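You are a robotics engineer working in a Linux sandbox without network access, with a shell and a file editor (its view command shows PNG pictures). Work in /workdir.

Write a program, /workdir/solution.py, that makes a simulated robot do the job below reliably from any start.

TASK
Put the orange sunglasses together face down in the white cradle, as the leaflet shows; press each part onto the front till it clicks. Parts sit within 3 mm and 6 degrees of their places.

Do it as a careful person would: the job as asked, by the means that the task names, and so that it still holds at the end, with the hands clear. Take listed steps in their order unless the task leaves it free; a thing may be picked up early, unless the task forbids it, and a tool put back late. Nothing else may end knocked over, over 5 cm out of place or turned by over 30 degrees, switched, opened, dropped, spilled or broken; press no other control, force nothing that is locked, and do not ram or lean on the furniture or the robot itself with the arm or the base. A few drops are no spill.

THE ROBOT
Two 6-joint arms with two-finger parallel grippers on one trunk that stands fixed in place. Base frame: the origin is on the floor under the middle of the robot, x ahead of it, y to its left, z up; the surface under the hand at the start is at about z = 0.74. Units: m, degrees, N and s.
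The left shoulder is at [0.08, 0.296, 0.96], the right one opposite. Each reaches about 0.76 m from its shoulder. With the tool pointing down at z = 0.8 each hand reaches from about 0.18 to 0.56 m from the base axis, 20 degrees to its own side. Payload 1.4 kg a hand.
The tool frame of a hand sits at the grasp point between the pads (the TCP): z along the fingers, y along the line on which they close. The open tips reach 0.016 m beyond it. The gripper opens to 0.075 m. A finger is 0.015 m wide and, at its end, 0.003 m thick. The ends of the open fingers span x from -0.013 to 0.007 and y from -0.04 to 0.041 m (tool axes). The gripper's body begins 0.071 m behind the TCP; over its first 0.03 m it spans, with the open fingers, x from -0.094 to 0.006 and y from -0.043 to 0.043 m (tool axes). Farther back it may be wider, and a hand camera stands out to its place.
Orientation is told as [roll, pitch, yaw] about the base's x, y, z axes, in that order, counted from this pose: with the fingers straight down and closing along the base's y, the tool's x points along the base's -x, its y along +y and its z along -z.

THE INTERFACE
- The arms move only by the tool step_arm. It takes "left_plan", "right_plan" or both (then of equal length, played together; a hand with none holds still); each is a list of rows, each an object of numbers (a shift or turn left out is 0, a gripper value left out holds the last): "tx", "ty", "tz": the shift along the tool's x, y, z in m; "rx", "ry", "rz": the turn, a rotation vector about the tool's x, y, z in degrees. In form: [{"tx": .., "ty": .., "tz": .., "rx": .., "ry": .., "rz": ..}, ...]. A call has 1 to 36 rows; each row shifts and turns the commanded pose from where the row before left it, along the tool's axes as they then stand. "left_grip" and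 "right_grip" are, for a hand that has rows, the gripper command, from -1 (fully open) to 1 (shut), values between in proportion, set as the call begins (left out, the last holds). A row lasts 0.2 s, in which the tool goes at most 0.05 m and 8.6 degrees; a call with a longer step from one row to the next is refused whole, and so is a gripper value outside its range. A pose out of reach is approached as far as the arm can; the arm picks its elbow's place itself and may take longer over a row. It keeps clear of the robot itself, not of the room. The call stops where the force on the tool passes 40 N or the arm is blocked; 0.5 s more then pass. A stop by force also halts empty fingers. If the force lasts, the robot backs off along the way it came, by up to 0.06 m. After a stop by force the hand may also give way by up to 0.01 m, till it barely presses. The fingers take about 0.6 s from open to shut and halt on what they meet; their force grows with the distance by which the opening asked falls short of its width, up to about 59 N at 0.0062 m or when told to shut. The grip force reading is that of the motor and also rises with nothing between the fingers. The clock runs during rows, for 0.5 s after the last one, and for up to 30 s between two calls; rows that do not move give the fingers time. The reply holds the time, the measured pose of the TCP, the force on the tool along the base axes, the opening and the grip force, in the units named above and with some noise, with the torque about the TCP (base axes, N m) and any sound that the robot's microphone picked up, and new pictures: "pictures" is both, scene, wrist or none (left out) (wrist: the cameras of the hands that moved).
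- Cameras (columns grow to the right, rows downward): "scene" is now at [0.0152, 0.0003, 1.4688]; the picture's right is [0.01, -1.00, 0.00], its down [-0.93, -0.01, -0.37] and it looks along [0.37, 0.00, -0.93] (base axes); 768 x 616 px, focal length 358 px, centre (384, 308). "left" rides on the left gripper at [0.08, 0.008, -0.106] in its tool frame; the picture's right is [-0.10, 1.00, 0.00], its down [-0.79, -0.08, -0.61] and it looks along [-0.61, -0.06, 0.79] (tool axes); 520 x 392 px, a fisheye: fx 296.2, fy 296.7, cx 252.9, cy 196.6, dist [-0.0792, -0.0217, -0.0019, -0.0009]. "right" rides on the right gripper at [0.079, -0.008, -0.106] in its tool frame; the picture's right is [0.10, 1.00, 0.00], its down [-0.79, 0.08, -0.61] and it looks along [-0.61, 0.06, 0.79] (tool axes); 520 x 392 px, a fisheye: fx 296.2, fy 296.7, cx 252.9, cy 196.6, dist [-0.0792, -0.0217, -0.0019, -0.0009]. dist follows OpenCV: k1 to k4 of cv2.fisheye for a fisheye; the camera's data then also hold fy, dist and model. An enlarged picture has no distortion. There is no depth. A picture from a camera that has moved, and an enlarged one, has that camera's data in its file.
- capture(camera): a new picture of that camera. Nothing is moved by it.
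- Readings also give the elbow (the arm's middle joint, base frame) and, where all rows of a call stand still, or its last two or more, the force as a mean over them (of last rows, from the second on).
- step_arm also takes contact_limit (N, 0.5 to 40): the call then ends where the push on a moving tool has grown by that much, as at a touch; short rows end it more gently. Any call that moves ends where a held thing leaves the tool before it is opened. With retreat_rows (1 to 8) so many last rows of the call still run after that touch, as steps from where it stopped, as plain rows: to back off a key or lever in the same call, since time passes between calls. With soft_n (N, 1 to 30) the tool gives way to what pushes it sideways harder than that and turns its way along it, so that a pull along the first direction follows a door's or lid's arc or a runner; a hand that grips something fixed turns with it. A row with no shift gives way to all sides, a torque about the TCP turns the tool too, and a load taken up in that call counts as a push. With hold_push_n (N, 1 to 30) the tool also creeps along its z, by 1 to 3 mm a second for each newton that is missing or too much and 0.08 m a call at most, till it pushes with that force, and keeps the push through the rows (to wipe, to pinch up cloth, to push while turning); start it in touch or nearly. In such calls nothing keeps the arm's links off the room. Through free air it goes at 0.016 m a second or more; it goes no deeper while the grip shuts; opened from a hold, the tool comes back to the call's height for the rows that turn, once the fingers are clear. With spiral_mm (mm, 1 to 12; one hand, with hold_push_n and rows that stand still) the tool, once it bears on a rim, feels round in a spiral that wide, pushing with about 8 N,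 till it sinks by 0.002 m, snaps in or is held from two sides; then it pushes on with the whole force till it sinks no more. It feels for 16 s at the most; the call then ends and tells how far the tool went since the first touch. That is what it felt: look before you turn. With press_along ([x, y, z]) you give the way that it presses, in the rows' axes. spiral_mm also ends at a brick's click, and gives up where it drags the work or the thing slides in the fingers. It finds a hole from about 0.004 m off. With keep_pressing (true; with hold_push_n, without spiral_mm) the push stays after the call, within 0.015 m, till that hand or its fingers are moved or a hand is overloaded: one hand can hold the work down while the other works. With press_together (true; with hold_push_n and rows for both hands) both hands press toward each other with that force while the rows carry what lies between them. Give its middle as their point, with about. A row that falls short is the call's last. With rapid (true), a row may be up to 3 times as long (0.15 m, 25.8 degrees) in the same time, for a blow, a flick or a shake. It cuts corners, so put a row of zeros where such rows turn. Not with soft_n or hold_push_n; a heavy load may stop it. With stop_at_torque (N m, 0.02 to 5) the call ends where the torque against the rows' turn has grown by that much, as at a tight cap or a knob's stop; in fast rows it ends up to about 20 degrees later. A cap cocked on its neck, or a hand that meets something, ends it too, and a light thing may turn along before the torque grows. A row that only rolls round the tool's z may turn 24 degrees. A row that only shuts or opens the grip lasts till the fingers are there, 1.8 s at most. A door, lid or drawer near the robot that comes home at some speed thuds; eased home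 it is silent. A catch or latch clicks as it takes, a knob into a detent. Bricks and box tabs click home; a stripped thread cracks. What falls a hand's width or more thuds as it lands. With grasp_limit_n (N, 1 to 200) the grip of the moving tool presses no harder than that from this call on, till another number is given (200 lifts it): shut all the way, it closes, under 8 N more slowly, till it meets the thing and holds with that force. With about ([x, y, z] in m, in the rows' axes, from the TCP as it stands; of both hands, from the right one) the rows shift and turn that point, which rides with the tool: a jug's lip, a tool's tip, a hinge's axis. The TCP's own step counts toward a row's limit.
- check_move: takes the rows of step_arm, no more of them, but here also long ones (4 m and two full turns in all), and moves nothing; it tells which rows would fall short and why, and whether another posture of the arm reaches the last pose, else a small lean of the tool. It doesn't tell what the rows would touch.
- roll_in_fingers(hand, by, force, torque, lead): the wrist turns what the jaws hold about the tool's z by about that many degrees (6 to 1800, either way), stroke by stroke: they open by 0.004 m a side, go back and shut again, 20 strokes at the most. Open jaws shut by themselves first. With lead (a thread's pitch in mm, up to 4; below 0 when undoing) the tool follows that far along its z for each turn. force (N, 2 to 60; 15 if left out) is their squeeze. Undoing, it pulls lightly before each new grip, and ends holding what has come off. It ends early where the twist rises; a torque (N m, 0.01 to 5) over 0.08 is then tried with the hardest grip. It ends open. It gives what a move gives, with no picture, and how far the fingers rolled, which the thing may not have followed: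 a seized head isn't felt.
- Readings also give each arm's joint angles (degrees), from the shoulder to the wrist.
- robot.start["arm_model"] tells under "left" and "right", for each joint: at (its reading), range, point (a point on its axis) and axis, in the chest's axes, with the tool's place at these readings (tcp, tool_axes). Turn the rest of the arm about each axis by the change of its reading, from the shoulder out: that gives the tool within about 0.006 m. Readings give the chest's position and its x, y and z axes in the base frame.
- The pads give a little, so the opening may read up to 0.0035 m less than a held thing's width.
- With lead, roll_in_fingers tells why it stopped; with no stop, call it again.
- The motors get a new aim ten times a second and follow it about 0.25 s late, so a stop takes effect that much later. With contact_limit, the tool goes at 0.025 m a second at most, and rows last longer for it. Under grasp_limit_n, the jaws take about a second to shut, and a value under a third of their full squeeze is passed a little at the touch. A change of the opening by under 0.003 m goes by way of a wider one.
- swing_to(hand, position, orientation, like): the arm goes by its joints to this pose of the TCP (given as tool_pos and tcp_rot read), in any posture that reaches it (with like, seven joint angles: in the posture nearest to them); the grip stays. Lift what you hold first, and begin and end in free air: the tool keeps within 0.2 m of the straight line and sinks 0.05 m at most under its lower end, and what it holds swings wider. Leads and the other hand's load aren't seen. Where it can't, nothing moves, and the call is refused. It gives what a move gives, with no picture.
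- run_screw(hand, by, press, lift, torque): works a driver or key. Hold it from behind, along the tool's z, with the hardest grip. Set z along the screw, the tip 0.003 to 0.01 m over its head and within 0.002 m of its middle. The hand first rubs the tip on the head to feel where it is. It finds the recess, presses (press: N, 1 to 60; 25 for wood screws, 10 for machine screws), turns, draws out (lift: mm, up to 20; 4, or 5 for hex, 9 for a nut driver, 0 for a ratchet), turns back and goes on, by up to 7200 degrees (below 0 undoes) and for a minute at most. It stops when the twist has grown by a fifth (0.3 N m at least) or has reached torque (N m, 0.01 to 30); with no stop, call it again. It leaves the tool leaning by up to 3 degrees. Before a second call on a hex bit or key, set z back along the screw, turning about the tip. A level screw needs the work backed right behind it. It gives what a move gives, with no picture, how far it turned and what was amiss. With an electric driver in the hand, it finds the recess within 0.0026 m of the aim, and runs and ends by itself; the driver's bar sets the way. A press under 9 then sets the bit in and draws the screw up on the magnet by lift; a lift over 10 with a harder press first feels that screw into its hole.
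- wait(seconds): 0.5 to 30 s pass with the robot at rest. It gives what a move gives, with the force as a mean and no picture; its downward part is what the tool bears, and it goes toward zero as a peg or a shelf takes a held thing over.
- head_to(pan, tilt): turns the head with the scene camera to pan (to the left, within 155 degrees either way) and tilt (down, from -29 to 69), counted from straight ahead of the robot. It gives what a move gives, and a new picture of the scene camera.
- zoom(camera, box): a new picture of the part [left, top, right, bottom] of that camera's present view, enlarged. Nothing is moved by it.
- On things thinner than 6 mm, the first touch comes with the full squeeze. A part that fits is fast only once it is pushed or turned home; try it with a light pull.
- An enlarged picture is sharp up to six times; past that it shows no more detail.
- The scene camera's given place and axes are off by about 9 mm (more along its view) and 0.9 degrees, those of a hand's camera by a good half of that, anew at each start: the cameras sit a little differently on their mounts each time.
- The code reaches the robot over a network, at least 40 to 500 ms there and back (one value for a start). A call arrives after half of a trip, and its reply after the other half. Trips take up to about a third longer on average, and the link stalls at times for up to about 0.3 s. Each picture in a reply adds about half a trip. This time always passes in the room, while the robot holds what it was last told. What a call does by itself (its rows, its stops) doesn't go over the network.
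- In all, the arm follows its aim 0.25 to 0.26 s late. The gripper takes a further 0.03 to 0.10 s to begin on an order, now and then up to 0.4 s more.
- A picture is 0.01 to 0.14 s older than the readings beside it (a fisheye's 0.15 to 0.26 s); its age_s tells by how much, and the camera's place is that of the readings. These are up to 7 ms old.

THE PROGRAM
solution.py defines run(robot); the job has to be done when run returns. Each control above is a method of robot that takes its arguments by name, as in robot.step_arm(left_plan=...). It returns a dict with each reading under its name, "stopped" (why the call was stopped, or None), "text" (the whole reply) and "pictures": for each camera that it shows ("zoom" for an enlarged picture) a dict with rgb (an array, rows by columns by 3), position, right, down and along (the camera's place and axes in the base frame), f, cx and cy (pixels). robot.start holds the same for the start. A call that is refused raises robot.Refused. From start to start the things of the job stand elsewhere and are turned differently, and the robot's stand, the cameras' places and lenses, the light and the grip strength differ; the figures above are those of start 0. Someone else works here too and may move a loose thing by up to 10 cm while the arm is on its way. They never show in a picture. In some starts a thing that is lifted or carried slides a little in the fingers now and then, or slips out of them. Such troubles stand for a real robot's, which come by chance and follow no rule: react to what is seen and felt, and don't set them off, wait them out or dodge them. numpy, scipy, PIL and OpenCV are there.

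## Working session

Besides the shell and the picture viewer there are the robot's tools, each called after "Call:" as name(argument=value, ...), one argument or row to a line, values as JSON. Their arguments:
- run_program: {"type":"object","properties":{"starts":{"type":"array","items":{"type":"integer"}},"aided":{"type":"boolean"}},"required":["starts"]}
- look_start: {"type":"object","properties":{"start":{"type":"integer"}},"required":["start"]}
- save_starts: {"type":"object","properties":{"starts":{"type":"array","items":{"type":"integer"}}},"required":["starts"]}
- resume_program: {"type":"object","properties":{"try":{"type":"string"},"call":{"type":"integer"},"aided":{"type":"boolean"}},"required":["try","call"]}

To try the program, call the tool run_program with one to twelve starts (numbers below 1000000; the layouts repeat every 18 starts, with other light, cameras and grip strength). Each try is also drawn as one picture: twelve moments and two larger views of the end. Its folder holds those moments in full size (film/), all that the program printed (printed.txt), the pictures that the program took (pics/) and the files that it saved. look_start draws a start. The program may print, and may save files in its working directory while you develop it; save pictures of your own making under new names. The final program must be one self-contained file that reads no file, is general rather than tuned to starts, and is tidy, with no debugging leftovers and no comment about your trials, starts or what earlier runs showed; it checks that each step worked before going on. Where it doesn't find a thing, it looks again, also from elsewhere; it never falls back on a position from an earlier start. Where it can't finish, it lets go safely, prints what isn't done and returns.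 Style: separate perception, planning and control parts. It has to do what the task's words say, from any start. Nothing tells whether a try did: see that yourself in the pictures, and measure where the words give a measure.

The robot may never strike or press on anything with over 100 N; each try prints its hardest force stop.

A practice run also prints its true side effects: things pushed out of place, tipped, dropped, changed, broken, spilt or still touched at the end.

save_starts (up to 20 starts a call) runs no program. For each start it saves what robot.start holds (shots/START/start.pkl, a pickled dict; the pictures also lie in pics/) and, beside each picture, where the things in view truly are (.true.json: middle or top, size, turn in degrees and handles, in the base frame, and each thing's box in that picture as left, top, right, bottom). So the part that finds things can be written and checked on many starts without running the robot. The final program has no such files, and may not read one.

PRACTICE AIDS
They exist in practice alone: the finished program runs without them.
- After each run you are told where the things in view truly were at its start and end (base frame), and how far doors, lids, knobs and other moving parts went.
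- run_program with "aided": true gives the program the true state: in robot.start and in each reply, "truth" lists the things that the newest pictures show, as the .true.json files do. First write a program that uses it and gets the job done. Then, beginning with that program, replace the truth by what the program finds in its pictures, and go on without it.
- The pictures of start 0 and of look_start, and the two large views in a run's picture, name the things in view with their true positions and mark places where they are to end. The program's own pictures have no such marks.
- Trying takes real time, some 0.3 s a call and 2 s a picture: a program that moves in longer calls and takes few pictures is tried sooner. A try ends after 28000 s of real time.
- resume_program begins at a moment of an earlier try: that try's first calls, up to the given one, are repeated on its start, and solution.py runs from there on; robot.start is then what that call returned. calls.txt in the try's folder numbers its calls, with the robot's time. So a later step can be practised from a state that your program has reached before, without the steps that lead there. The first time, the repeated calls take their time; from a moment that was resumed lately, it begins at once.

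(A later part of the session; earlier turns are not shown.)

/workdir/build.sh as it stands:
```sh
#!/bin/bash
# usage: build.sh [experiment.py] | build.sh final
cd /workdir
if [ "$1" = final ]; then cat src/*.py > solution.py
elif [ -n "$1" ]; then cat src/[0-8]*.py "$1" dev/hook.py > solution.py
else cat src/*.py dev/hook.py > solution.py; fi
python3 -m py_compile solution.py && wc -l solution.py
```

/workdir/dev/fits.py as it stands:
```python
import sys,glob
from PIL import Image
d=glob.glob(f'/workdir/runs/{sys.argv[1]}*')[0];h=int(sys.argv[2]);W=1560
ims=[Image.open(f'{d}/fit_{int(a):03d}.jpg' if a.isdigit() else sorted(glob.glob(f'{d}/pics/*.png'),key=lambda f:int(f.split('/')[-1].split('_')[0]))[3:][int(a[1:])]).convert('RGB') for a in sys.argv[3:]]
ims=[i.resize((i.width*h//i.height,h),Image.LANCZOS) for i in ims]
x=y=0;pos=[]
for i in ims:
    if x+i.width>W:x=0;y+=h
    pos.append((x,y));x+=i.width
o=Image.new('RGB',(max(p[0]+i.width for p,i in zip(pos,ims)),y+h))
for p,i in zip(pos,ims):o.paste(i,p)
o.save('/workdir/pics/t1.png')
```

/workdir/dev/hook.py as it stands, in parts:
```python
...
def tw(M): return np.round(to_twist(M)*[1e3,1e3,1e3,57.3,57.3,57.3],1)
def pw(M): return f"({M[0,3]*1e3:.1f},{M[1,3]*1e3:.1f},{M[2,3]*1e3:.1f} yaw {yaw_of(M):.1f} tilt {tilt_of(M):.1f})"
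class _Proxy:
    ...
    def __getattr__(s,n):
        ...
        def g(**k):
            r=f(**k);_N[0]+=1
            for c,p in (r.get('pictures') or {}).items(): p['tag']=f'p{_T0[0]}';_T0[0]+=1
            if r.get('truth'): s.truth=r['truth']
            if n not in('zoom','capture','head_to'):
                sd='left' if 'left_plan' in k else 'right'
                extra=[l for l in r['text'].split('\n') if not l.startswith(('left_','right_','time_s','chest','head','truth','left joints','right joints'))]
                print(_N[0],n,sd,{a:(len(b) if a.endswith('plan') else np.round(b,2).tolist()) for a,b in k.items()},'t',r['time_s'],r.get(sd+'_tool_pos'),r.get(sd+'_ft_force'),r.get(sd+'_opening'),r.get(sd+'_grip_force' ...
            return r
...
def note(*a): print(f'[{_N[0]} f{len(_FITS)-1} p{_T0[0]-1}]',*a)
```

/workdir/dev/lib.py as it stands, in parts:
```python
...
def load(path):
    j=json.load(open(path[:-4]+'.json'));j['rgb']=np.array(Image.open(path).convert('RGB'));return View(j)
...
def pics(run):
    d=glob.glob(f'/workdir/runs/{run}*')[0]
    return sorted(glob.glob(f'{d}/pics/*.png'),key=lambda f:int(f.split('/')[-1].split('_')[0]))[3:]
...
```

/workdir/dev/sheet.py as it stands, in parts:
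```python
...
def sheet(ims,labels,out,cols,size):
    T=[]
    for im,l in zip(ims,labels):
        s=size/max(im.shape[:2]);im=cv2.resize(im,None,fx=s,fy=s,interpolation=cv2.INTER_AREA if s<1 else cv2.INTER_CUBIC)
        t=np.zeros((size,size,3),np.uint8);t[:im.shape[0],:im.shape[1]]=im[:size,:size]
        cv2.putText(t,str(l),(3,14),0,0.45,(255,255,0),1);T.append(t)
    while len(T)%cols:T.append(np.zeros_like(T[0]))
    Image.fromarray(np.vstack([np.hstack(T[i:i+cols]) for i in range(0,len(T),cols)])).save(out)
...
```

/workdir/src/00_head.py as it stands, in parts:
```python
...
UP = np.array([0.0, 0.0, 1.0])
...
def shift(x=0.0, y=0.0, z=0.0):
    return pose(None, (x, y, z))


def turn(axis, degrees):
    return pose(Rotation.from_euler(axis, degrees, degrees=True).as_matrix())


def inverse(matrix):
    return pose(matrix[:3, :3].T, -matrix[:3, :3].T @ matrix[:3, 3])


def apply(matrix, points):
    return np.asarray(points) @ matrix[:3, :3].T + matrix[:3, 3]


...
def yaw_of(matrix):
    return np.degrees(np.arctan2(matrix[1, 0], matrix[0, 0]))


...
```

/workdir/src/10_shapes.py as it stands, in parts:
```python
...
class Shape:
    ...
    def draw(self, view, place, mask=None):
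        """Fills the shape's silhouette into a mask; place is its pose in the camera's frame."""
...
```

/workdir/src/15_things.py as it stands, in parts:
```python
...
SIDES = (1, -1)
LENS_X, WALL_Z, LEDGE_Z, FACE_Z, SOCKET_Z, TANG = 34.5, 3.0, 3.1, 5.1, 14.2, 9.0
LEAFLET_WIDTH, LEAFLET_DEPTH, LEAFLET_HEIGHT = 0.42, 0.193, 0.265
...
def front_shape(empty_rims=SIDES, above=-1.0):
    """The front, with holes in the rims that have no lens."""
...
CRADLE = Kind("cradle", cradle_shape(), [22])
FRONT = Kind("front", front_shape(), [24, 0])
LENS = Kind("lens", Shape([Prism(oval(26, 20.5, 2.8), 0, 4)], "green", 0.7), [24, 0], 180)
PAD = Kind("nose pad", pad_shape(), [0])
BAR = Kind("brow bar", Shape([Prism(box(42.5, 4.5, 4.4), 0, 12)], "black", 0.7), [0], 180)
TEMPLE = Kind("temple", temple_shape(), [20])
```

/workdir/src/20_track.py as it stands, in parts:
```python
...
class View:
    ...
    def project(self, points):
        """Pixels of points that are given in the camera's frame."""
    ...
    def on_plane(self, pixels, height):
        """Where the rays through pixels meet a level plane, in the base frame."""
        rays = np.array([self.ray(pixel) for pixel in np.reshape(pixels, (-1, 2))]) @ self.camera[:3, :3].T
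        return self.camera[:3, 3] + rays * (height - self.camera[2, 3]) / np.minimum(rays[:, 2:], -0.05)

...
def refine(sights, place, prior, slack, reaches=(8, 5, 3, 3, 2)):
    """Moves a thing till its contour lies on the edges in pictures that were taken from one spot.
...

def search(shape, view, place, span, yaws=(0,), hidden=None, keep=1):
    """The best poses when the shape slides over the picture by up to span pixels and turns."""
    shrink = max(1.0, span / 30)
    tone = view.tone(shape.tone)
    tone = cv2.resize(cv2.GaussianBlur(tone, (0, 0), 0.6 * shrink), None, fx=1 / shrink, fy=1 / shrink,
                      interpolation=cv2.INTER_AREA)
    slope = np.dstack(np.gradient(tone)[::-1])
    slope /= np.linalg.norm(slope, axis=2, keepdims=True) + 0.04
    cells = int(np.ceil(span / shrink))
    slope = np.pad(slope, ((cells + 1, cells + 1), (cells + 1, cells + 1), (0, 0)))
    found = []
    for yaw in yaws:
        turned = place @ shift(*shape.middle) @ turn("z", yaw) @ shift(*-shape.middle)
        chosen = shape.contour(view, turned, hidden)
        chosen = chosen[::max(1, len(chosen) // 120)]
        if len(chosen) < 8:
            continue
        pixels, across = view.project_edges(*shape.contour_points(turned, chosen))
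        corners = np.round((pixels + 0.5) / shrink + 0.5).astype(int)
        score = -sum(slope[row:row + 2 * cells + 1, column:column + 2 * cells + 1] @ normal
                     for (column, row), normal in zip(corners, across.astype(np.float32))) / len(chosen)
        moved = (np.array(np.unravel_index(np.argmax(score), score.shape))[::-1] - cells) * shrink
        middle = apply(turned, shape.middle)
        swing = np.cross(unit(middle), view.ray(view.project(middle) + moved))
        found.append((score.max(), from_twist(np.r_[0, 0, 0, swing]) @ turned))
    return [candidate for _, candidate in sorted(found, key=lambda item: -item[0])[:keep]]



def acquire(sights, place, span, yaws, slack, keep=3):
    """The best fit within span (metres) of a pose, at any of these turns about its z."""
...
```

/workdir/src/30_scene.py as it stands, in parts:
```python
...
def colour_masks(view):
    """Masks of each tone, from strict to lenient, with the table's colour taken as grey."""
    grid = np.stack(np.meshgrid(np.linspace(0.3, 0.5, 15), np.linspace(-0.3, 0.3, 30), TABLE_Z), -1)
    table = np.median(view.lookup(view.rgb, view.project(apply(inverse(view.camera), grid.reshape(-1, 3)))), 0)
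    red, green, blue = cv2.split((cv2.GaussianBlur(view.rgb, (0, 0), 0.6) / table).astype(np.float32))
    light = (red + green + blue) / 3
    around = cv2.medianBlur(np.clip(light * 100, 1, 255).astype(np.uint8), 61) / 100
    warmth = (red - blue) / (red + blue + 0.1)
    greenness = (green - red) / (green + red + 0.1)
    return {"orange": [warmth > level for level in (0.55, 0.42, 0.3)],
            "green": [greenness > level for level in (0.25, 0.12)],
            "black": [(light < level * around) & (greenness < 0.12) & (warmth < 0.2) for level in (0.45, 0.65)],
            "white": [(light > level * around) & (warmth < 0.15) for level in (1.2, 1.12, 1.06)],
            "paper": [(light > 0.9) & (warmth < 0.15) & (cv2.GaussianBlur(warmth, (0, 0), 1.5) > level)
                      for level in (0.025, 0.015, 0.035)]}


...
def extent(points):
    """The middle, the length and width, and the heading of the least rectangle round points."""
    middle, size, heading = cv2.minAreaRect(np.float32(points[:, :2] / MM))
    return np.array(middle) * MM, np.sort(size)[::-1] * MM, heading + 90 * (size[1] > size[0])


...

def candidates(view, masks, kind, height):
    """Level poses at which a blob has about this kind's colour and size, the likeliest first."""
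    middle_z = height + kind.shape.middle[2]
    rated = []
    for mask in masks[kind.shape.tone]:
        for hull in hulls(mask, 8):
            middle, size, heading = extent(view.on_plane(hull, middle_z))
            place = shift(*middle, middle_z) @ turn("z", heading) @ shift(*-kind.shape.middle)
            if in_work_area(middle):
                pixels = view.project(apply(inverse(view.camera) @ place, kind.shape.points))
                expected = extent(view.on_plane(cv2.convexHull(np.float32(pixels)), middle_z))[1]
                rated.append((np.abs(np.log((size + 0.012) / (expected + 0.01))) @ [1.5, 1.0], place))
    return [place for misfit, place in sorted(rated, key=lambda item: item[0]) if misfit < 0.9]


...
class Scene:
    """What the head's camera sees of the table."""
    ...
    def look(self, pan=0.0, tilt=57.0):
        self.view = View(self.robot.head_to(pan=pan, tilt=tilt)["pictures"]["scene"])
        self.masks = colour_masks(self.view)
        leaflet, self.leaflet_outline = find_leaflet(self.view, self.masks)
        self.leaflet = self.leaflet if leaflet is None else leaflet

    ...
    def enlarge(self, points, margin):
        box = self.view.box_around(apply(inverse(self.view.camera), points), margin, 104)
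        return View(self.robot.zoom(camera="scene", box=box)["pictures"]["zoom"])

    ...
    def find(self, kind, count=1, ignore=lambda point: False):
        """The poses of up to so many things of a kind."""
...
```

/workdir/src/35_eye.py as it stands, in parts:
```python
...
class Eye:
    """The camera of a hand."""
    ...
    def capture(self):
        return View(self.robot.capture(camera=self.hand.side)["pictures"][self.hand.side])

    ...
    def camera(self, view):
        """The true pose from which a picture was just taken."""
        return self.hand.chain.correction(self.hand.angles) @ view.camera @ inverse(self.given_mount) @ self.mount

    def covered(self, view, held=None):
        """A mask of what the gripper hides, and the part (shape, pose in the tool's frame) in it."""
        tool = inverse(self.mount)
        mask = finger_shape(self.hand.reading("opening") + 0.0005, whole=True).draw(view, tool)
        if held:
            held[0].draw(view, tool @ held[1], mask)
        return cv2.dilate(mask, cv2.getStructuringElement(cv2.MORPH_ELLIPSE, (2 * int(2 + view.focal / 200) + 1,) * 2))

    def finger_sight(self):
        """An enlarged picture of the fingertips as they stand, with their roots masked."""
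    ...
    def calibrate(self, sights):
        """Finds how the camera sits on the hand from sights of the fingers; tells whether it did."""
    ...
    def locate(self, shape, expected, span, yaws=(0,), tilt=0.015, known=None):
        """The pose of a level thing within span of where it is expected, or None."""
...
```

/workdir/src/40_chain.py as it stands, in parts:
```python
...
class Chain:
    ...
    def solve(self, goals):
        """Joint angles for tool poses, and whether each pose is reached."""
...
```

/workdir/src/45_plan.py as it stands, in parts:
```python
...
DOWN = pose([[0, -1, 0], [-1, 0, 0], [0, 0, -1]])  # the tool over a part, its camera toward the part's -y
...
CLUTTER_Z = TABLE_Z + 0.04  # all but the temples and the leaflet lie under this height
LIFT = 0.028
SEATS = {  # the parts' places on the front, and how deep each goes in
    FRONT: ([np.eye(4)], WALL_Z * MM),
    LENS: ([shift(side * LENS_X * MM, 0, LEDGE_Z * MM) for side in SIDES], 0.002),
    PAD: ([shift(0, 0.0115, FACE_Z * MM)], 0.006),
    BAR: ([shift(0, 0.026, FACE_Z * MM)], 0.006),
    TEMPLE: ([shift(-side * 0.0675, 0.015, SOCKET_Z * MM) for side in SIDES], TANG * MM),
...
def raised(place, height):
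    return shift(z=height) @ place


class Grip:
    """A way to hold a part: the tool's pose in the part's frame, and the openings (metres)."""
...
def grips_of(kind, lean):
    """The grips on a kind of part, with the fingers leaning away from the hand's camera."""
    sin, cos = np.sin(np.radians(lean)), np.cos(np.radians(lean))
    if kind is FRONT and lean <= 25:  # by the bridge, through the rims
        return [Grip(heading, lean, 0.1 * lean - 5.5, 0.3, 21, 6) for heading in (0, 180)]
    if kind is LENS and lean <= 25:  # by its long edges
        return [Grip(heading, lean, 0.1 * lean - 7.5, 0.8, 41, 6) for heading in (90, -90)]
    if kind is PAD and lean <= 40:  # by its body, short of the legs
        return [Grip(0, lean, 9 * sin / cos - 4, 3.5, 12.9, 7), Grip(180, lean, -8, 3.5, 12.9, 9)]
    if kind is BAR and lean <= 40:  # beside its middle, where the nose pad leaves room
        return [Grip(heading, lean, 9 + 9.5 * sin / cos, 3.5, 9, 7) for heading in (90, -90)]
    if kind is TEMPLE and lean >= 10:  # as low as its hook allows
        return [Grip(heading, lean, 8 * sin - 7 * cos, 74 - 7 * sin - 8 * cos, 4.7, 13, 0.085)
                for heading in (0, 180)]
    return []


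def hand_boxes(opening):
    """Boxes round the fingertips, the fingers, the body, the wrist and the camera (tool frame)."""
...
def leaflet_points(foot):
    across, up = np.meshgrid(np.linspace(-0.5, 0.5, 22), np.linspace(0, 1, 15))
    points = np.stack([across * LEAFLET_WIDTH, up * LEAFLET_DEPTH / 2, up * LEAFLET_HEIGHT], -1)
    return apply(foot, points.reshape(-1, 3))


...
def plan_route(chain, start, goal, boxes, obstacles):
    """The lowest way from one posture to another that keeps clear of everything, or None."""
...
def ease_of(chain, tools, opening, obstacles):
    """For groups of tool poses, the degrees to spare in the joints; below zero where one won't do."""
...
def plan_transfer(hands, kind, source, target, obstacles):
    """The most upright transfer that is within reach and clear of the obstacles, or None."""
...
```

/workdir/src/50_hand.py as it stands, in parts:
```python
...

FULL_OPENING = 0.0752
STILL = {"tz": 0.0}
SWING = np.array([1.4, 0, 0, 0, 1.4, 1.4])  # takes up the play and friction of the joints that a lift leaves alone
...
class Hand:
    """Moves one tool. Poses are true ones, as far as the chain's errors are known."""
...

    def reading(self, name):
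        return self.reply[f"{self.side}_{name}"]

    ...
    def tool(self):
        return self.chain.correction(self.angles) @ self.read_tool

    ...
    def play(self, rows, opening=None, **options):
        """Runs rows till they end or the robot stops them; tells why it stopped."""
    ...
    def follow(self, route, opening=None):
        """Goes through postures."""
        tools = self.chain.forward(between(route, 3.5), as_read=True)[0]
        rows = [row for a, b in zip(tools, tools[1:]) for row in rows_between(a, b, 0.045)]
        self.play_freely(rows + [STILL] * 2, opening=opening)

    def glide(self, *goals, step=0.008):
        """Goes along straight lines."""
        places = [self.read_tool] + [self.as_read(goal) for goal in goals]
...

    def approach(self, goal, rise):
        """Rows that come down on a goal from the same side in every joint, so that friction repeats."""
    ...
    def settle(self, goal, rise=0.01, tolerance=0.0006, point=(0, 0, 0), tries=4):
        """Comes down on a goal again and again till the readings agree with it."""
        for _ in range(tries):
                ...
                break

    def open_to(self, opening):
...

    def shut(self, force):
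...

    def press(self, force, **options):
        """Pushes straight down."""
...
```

View /workdir/pics/t1.png

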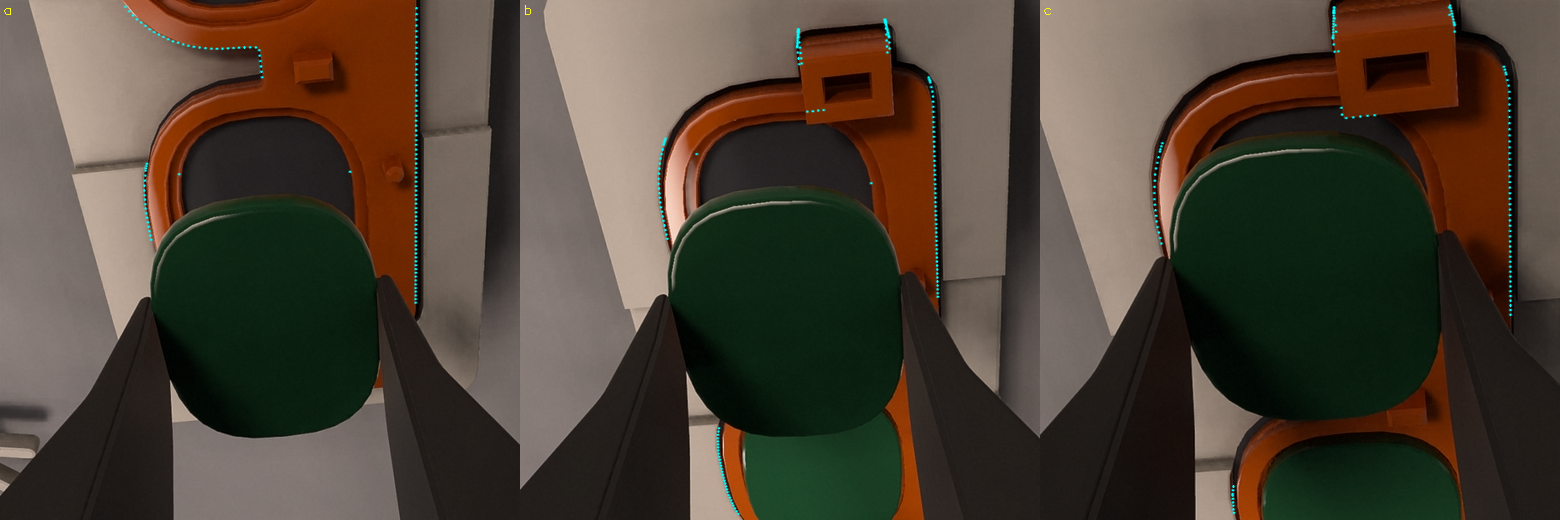

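```bash
cd /workdir && python3 - <<'EOF'
s=open('src/15_things.py').read()
s=s.replace("34.5, 3.0, 3.1, 5.1, 14.2, 9.0","34.5, 2.0, 3.1, 5.1, 14.2, 9.0")
open('src/15_things.py','w').write(s)
s=open('src/30_scene.py').read()
s=s.replace("for level in (0.55, 0.42, 0.3)]","for level in (0.5, 0.35, 0.2, 0.1)]")
s=s.replace('''                pixels = view.project(apply(inverse(view.camera) @ place, kind.shape.points))
                expected = extent(view.on_plane(cv2.convexHull(np.float32(pixels)), middle_z))[1]
                rated.append((np.abs(np.log((size + 0.012) / (expected + 0.01))) @ [1.5, 1.0], place))
''','''                misfit = [np.abs(np.log((size + 0.012) / (size_seen(view, kind, option, middle_z) + 0.01)))
                          for option in (place, place @ turned_about_middle(kind.shape, 90))]
                rated.append((np.min(misfit @ np.array([1.5, 1.0])), place))
''')
s=s.replace('''def candidates(''','''def size_seen(view, kind, place, height):
    """The length and width of a thing's outline when that is cast on a level plane."""
    pixels = view.project(apply(inverse(view.camera) @ place, kind.shape.points[::4]))
    return extent(view.on_plane(cv2.convexHull(np.float32(pixels)), height))[1]


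def candidates(''')
open('src/30_scene.py','w').write(s)
s=open('src/20_track.py').read()
s=s.replace('place @ shift(*shape.middle) @ turn("z", yaw) @ shift(*-shape.middle)','place @ turned_about_middle(shape, yaw)')
s=s.replace('def search(','''def turned_about_middle(shape, yaw):
    return shift(*shape.middle) @ turn("z", yaw) @ shift(*-shape.middle)


def search(''')
open('src/20_track.py','w').write(s)
s=open('src/45_plan.py').read()
s=s.replace("0.1 * lean - 5.5, 0.3, 21, 6","0.15 * lean - 7, 0.3, 21, 6")
s+='''

def plan_viewpoint(chain, point, obstacles, headings=(0, 25, -25, 50, -50, 90, -90)):
    """A pose of the tool from which its camera sees a point past the open fingertips, or None."""
    outward = point[:2] - chain.points[0, :2]
    bearing = np.degrees(np.arctan2(outward[1], outward[0]))
    tools = np.array([shift(*point) @ turn("z", bearing - 90 + heading) @ DOWN @ turn("y", -lean) @ shift(-0.01, 0, -0.085)
                      for lean in range(0, 45, 10) for heading in headings])
    usable = ease_of(chain, tools[:, None], FULL_OPENING, obstacles) >= 0
    return tools[np.argmax(usable)] if usable.any() else None
'''
s=s.replace('LIFT = 0.028\n','LIFT = 0.028\nFULL_OPENING = 0.0752\n')
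open('src/45_plan.py','w').write(s)
s=open('src/50_hand.py').read()
s=s.replace('FULL_OPENING = 0.0752\n','')
s=s.replace('''    def reading(self, name):''','''    def heard_click(self):
        return any(line.startswith("heard") and ("snap" in line or "click" in line)
                   for line in self.reply["text"].splitlines())

    def reading(self, name):''')
open('src/50_hand.py','w').write(s)
EOF
cat > dev/exp2.py <<'EOF'

def run(robot):
    hands=[Hand(robot,s) for s in('left','right')]
    for h,sg in zip(hands,SIDES):
        h.eye=Eye(robot,h);h.park=h.chain.solve(shift(.22,sg*.5,.96)@turn('z',-90)@DOWN)[0][0]
        h.follow([h.angles,h.park])
    for h in hands:
        sights=[]
        for o in(0.0752,0.038,0.012):
            h.open_to(o);sights.append(h.eye.finger_sight())
        note('calib',h.eye.calibrate(sights),tw(inverse(h.eye.given_mount)@h.eye.mount))
    S=Scene(robot);S.look();P={}
    for k,n in((CRADLE,1),(FRONT,1),(LENS,2),(PAD,1),(BAR,1),(TEMPLE,2)):
        P[k]=sorted(S.find(k,n),key=lambda p:-p[1,3]);note(k.name,[pw(p) for p in P[k]])
    cradle=P[CRADLE][0];tall=list(P[TEMPLE]);st=dict(h=None,slack=np.eye(4),rims=[1,-1]);done=[]
    def obst(): return np.vstack([leaflet_points(S.leaflet)]+[apply(p,TEMPLE.shape.points[::20]) for p in tall])
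    def go(h,q,opening,extra=[]):
        route=plan_route(h.chain,h.angles,q,hand_boxes(max(opening or 0,h.reading('opening')))+extra,obst());h.follow(route,opening)
    def travel(h,goal,opening,extra=[]):
        if st['h'] not in(None,h): go(st['h'],st['h'].park,None)
        st['h']=h;q,ok=h.chain.solve(goal);go(h,q[0],opening,extra)
    def errs(h): return np.round(h.chain.errors*np.r_[[57.3]*6,1e3,1e3],1)
    for h in hands[::-1]:
        travel(h,plan_viewpoint(h.chain,cradle[:3,3],obst()),0.0752)
        for sp in(.05,.01):
            c=h.eye.locate(CRADLE.shape,cradle,sp,(-8,-4,0,4,8),0.06,cradle);note('cradle',pw(c),errs(h))
    def see_cradle(h,views,held=None):
        cam=h.eye.camera(views[-1]);masks=[h.eye.covered(v,held) for v in views]
        f=acquire([(CRADLE.shape,v,m) for v,m in zip(views,masks)],inverse(cam)@cradle,.015,(0,),(.02,.02,.01,.03,.03,.1),keep=1)
        if done:
            ms=[]
            for v,m in zip(views,masks):
                k=np.zeros_like(m)
                for kd,se in done: kd.shape.draw(v,f.place@st['slack']@se,k)
                ms.append(m|cv2.dilate(k,np.ones((5,5),'u1')))
            f=refine([(CRADLE.shape,v,m) for v,m in zip(views,ms)],f.place,f.place,(.02,.02,.01,.03,.03,.1),(4,3,2))
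        note('cradle',round(f.support,2),pw(cam@f.place));return cam,f,masks
    for kind in (FRONT,LENS,PAD,BAR,TEMPLE):
      for source,seat in zip(P[kind],SEATS[kind][0]):
        depth=SEATS[kind][1]
        if kind is TEMPLE: tall.pop(0)
        t=plan_transfer(hands,kind,source,cradle@seat,obst());g=t.grip;h=t.hand;note('==',kind.name,h.side,'lean',g.lean)
        travel(h,t.source@g.standoff,g.opening)
        place=h.eye.locate(kind.shape,t.source,.025,(-8,-4,0,4,8),known=t.source);note('seen',pw(place),errs(h))
        h.glide(raised(place@g.tool,.02))
        h.settle(raised(place@g.tool,.012),tolerance=.001)
        place=h.eye.locate(kind.shape,place,.006);note('seen',pw(place))
        h.settle(place@g.tool,.015,tries=2)
        place=h.eye.locate(kind.shape,place,.004);note('seen',pw(place),tw(inverse(place@g.tool)@h.tool))
        held=inverse(h.tool)@place
        note('width',h.shut(50 if kind is TEMPLE else 30))
        h.glide(raised(h.tool,LIFT))
        def measure(held,views):
            m=inverse(h.eye.mount)
            f=acquire([(kind.shape,v,h.eye.covered(v)) for v in views[::-1]],m@held,.005,(0,),(.002,.002,.001,.015,.015,.05),keep=1)
            note('held',round(f.support,2),tw(inverse(held)@h.eye.mount@f.place),tw(g.tool@h.eye.mount@f.place));return h.eye.mount@f.place
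        held=measure(held,[h.eye.enlarge(apply(h.tool@held,kind.shape.points),.01)])
        if kind is TEMPLE: h.eye.enlarge(apply(h.tool@held,np.array([[0,0,-.01],[0,0,.005]])),.01)
        pts=apply(held,kind.shape.points)
        travel(h,raised(cradle@seat@inverse(held),LIFT),None,[np.array([pts.min(0),pts.max(0)])])
        for i in range(3):
            near=kind.shape.points[kind.shape.points[:,2]<.02]
            views=[h.eye.capture(),h.eye.enlarge(np.vstack([apply(cradle@seat,near),apply(h.tool@held,near)]),.015)]
            held=measure(held,views[:1] if kind is TEMPLE else views)
            cam,f,_=see_cradle(h,views,(kind.shape,held))
            target=cam@f.place@st['slack']@seat;goal=target@inverse(held);off=lambda:tw(inverse(target)@h.tool@held);note('off',off())
            if i<2: h.settle(raised(goal,depth+.003),point=held[:3,3])
        h.play(h.approach(raised(goal,max(depth-.003,0)),.015)+[STILL]*2);note('down',off(),h.reading('ft_force'),h.heard_click())
        clicked=False
        if kind not in(FRONT,LENS):
            for F in(4,8,14):
                h.press(F);note('press',F,off(),h.reading('ft_force'),h.heard_click());clicked=h.heard_click()
                h.eye.enlarge(apply(target,near),.015)
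                if clicked:break
            if not clicked and off()[2]>1:
                h.play([STILL]*6,hold_push_n=12,spiral_mm=4,press_along=(-UP@h.tool[:3,:3]).tolist());note('spiral',off(),h.reply['stopped'],h.heard_click());clicked=h.heard_click()
        h.open_to(g.width+(.02 if kind is TEMPLE else .008));note('open',off())
        if kind is TEMPLE: h.glide(target@g.standoff);tall.append(cradle@seat)
        else:h.glide(raised(h.tool,LIFT))
        if kind is LENS or kind in(BAR,PAD) and not clicked:
            h.open_to(0.0);G=target@Grip(yaw_of(inverse(target)@h.tool@inverse(DOWN)),g.lean,-5,kind.shape.points[:,2].max()*1e3+.6,0,0).tool
            h.settle(raised(G,.004),tries=2)
            for F in(5,10,20):
                h.press(F);note('press',F,tw(inverse(G)@h.tool),h.reading('ft_force'),h.heard_click())
                if h.heard_click():break
            h.glide(raised(h.tool,LIFT))
        done.append((kind,seat))
        if kind is LENS: st['rims'].pop(0)
        travel(h,plan_viewpoint(h.chain,cradle[:3,3],obst()),0.0752)
        views=[h.eye.enlarge(apply(cradle,CRADLE.shape.points),.01)];cam,f,masks=see_cradle(h,views)
        for kd,se in done:
            if kd not in(FRONT,LENS): kd.shape.draw(views[0],f.place@se,masks[0])
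        f2=refine([(front_shape(st['rims'],2.5),views[0],masks[0])],f.place,f.place,(.002,.002,.0001,.001,.001,.03));st['slack']=inverse(f.place)@f2.place;note('front',round(f2.support,2),tw(st['slack']))
    go(h,h.park,None)
EOF
./build.sh dev/exp2.py
```

```text
1177 solution.py
```

Call:
run_program(
  starts=[0],
  aided=true,
)

```text
start 0: the program ran to its end; ended at 281 s after 145 calls; force stops 0; side effects: none; picture: runs/012_start0/film.png
truly, at the start (base frame, m): frame front middle [0.533, 0.283, 0.771], turned -83.0 degrees; sun lens middle [0.328, 0.321, 0.766], turned -62.0 degrees; sun lens middle [0.371, 0.242, 0.766], turned -62.0 degrees; nose pad middle [0.365, -0.057, 0.746], turned 61.0 degrees; brow bar middle [0.561, 0.12, 0.746], turned 107.0 degrees; temple arm middle [0.478, -0.18, 0.82], turned -94.0 degrees; temple arm middle [0.474, -0.24, 0.82], turned -94.0 degrees; lens holder middle [0.349, 0.281, 0.752], turned -62.0 degrees; frame rest middle [0.53, 0.283, 0.752], turned -83.0 degrees; temple holder middle [0.485, -0.21, 0.75], turned -94.0 degrees
truly, at the end (base frame, m): frame front middle [0.46, 0.051, 0.769], turned -90.0 degrees; sun lens middle [0.455, 0.021, 0.768], turned 93.0 degrees; sun lens middle [0.457, 0.085, 0.767], turned -90.0 degrees; nose pad middle [0.365, -0.057, 0.746], turned 61.0 degrees; brow bar middle [0.561, 0.12, 0.746], turned 107.0 degrees; temple holder middle [0.485, -0.21, 0.75], turned -94.0 degrees; lens holder middle [0.349, 0.281, 0.752], turned -62.0 degrees; frame rest middle [0.53, 0.283, 0.752], turned -83.0 degrees; leaflet middle [0.752, -0.045, 0.873], turned -89.0 degrees; head block middle [0.417, 0.8, 0.766], turned -90.0 degrees; temple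 bar middle [0.485, 0.78, 0.748], turned -90.0 degrees
3  0.1]
[91 f42 p40] down [-6.2 -2.9  3.  -1.  -0.1  0. ] [1.4, -1.8, 5.9] False
[92 f42 p40] open [-7.6 -5.3  3.5 -1.3  0.4  0.1]
[97 f42 p40] press 5 [ 0.3 -0.8  1.3 -0.   0.1  0.2] [3.6, -3.4, 8.8] False
[98 f42 p40] press 10 [ 0.5 -0.7  2.  -0.1  0.2  0.1] [3.3, -4.4, 11.9] False
[99 f42 p40] press 20 [ 1.3 -0.8  4.2 -0.7  0.7  0.3] [1.5, -2.9, 20.7] False
[102 f44 p41] cradle 1.0 (458.2,52.3,763.1 yaw -89.7 tilt 0.2)
[102 f45 p41] front 0.79 [ 0.1  0.4 -0.  -0.  -0.   0.2]
[102 f45 p41] == lens left lean 0
[104 f46 p42] seen (371.6,244.3,763.6 yaw -61.5 tilt 0.1) [ 0.4  0.1 -0.6 -1.8  1.8 -2.5 -9.  -3.4]
[108 f47 p43] seen (371.1,243.9,762.8 yaw -61.4 tilt 0.4)
[111 f48 p44] seen (371.2,244.0,762.8 yaw -61.4 tilt 0.7) [-1.  -0.1 -1.2 -0.6 -0.1  0. ]
[112 f48 p44] width 0.0398
[114 f49 p45] held 0.88 [ 0.1 -0.1  1.1 -0.3 -0.4  0. ] [-0.9 -0.2 -0.  -0.9 -0.3  0.1]
[117 f50 p47] held 0.91 [ 0.5 -0.1 -0.2  0.1  0.8  0.4] [-0.5 -0.2 -0.2 -0.8  0.5  0.5]
[117 f52 p47] cradle 0.98 (457.9,51.6,763.1 yaw -90.0 tilt 0.4)
[117 f52 p47] off [ 3.8 -2.5 31.   0.6  0.1  0.7]
[123 f53 p49] held 0.87 [ 0.1 -0.  -0.1 -0.   0.3 -0.1] [-0.4 -0.3 -0.3 -0.8  0.7  0.4]
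[123 f55 p49] cradle 0.93 (458.7,52.5,762.5 yaw -89.7 tilt 1.1)
[123 f55 p49] off [ 1.  -1.6  4.7  0.7  0.7 -0.6]
[127 f56 p51] held 0.85 [-0.1  0.   0.1 -0.1  0.1 -0.2] [-0.5 -0.2 -0.2 -0.9  0.8  0.2]
[127 f58 p51] cradle 0.92 (458.2,52.0,762.7 yaw -89.9 tilt 0.5)
[127 f58 p51] off [-0.8  0.4  4.7 -0.5 -0.3  0. ]
[128 f58 p51] down [-0.4  0.   0.3 -0.4 -0.  -0. ] [-0.3, -0.9, 1.8] False
[129 f58 p51] open [ 0.2  3.3  0.7  0.4 -0.1 -0.4]
[134 f58 p51] press 5 [ 0.3 -0.4  1.6 -0.2  0.2 -0.1] [3.6, -3.0, 11.2] True
[137 f60 p52] cradle 1.0 (457.5,52.0,763.5 yaw -89.7 tilt 0.2)
[137 f61 p52] front 0.83 [-0.5 -0.3 -0.  -0.  -0.   0.1]
[137 f61 p52] == nose pad right lean 15
[141 f62 p53] seen (358.9,-50.7,737.8 yaw 61.4 tilt 0.3) [-0.4  0.1  0.1  0.9 -1.6  1.7  5.1 -3. ]
Traceback (most recent call last):
  File "solution.py", line 1174, in run
    try: _run(_Proxy(robot))
         ~~~~^^^^^^^^^^^^^^^
  File "solution.py", line 1077, in run
    place=h.eye.locate(kind.shape,place,.006);note('seen',pw(place))
                                                          ~~^^^^^^^
  File "solution.py", line 1131, in pw
    def pw(M): return f"({M[0,3]*1e3:.1f},{M[1,3]*1e3:.1f},{M[2,3]*1e3:.1f} yaw {yaw_of(M):.1f} tilt {tilt_of(M):.1f})"
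                          ~^^^^^
TypeError: 'NoneType' object is not subscriptable
```

```bash
cd /workdir && sed -n '1,62p' runs/012_start0/printed.txt | cut -c1-130 | sed -n '8,14p;28,54p'; python3 dev/fits.py 012 390 34 36 37 39 40 42 62 63
```

```text
[24 f12 p15] temple ['(486.4,-177.7,760.0 yaw -94.4 tilt 0.0)', '(482.6,-237.2,760.0 yaw -94.6 tilt 0.0)']
[26 f13 p16] cradle (456.9,52.5,762.2 yaw -89.7 tilt 0.3) [-0.3  0.2  0.3  0.6 -1.5  1.4  3.8 -3.1]
[27 f14 p17] cradle (457.0,52.0,762.0 yaw -89.8 tilt 0.1) [-0.3  0.2  0.3  0.7 -1.7  1.4  4.9 -3.3]
[30 f15 p18] cradle (458.2,52.3,762.6 yaw -89.5 tilt 0.6) [ 0.4 -0.  -0.2 -1.5  1.5 -2.2 -4.8 -2.5]
[31 f16 p19] cradle (457.9,52.0,762.4 yaw -89.7 tilt 0.3) [ 0.5 -0.  -0.2 -1.8  1.8 -2.3 -7.  -2.6]
[31 f16 p19] == front left lean 0
[33 f17 p20] seen (531.1,283.6,764.1 yaw -83.2 tilt 0.4) [ 0.3 -0.  -0.2 -1.9  1.9 -2.3 -8.6 -2.8]
[59 f26 p29] down [ 0.1  0.4  1.   0.   0.1 -0.1] [0.0, 0.5, 2.1] False
[60 f26 p29] open [-0.4 -1.1 -1.1 -0.1  0.1 -0.1]
[63 f28 p30] cradle 1.0 (457.0,52.4,762.9 yaw -89.5 tilt 0.4)
[63 f29 p30] front 0.85 [-0.1 -0.3  0.   0.  -0.  -0.1]
[63 f29 p30] == lens left lean 0
[65 f30 p31] seen (327.8,322.4,762.8 yaw 119.2 tilt 0.0) [ 0.4  0.1 -0.5 -1.8  1.9 -2.5 -8.7 -2.8]
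[69 f31 p32] seen (328.0,322.2,762.3 yaw 118.7 tilt 0.6)
[72 f32 p33] seen (327.6,322.1,762.3 yaw 118.9 tilt 1.0) [ 0.6 -0.8 -0.1 -0.3  0.3  0.2]
[73 f32 p33] width 0.0398
[75 f33 p34] held 0.82 [-0.1 -0.7  0.6  0.6 -0.2  0.2] [ 0.6 -0.1  0.5  0.2 -0.6  0.4]
[79 f34 p36] held 0.86 [ 0.7 -0.2 -0.5  0.5  0.5  0.4] [ 1.2 -0.2  0.   0.8 -0.1  0.8]
[79 f36 p36] cradle 0.46 (456.7,52.8,762.3 yaw -88.7 tilt 2.0)
[79 f36 p36] off [ 5.3 -0.2 30.2  2.6  0.9 -0.4]
[84 f37 p38] held 0.76 [-1.3  0.4  0.9 -0.1 -1.3 -1.8] [-0.1  0.2  0.9  0.7 -1.4 -1. ]
[84 f39 p38] cradle 0.84 (458.7,52.5,762.8 yaw -89.8 tilt 1.0)
[84 f39 p38] off [-1.7 -1.1  5.7 -0.8 -2.2 -0.7]
[90 f40 p40] held 0.64 [ 0.3 -0.3  1.9  0.1 -1.4  0.3] [ 0.1 -0.2  2.8  0.8 -2.8 -0.7]
[90 f42 p40] cradle 0.82 (459.3,52.8,763.4 yaw -89.7 tilt 1.0)
[90 f42 p40] off [ 0.8 -1.2  6.2 -0.  -1.3  0.1]
[91 f42 p40] down [-6.2 -2.9  3.  -1.  -0.1  0. ] [1.4, -1.8, 5.9] False
[92 f42 p40] open [-7.6 -5.3  3.5 -1.3  0.4  0.1]
[97 f42 p40] press 5 [ 0.3 -0.8  1.3 -0.   0.1  0.2] [3.6, -3.4, 8.8] False
[98 f42 p40] press 10 [ 0.5 -0.7  2.  -0.1  0.2  0.1] [3.3, -4.4, 11.9] False
[99 f42 p40] press 20 [ 1.3 -0.8  4.2 -0.7  0.7  0.3] [1.5, -2.9, 20.7] False
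[102 f44 p41] cradle 1.0 (458.2,52.3,763.1 yaw -89.7 tilt 0.2)
[102 f45 p41] front 0.79 [ 0.1  0.4 -0.  -0.  -0.   0.2]
[102 f45 p41] == lens left lean 0
```

View /workdir/pics/t1.png

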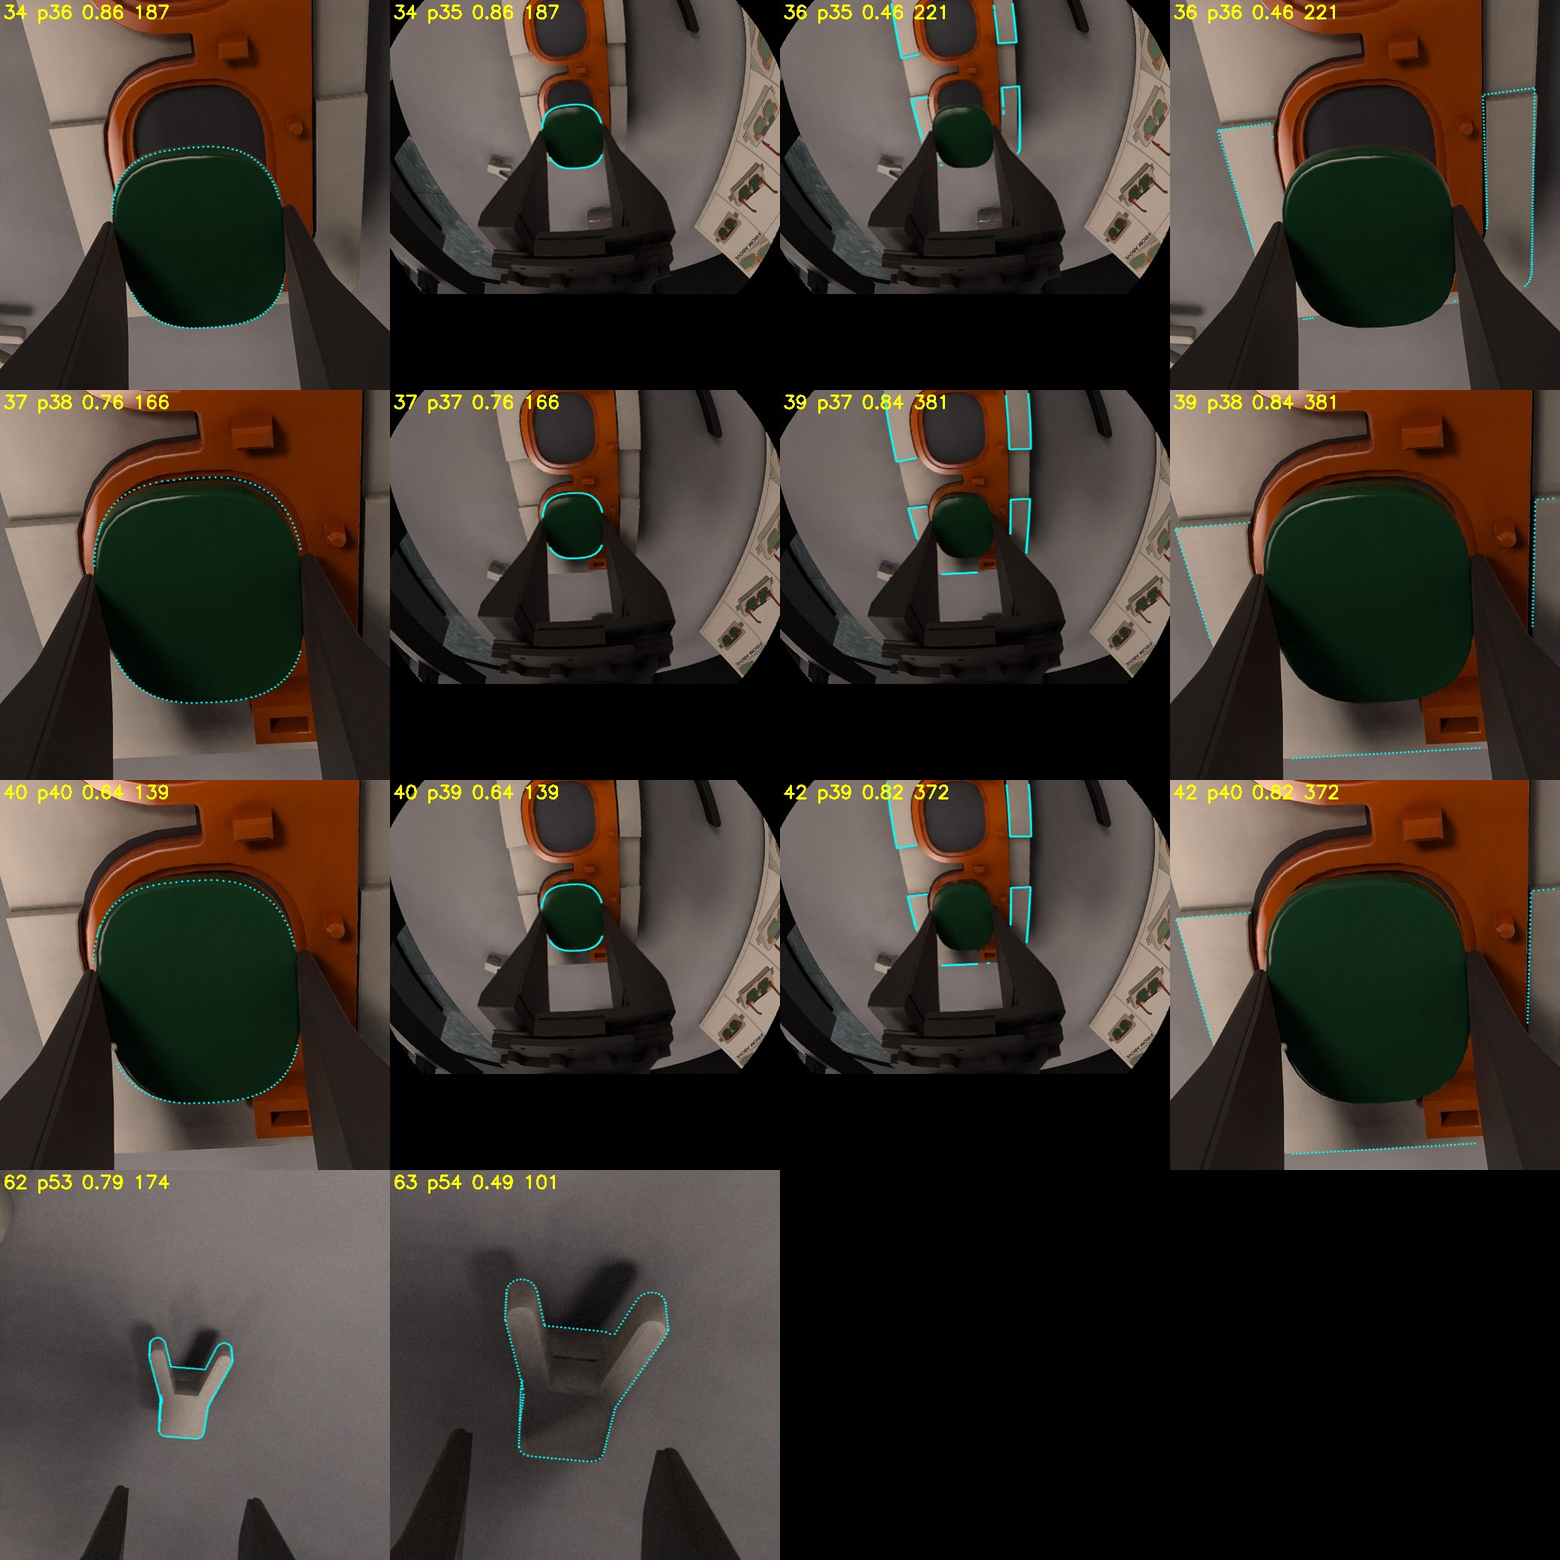

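```bash
cd /workdir && cat > dev/t2.py <<'EOF'
exec(open('/workdir/dev/lib.py').read())
P=pics('012');ims=[]
def g8(x): lo,hi=np.percentile(x,[1,99.5]);return np.dstack([np.clip((x-lo)/(hi-lo)*255,0,255)]*3).astype('u1')
for k,sl in((53,np.s_[190:400,150:360]),(54,np.s_[80:430,80:430])):
    v=load(P[k]);r,g,b=cv2.split(cv2.GaussianBlur(v.rgb,(0,0),1.2)[sl])
    ims+=[np.clip(v.rgb[sl]*2,0,255).astype('u1'),g8(np.log(r+g+b)),g8((r-b)/(r+b)),g8(np.log(r+g+b)+6*(r-b)/(r+b))]
    w=(r-b)/(r+b);print(np.percentile(w,[1,50,99.5]))
sheet(ims,range(8),'pics/t1.png',4,350)
EOF
python3 dev/t2.py
```

```text
[0.01406089 0.04398178 0.11877883]
[0.00781678 0.04615289 0.17216073]
```

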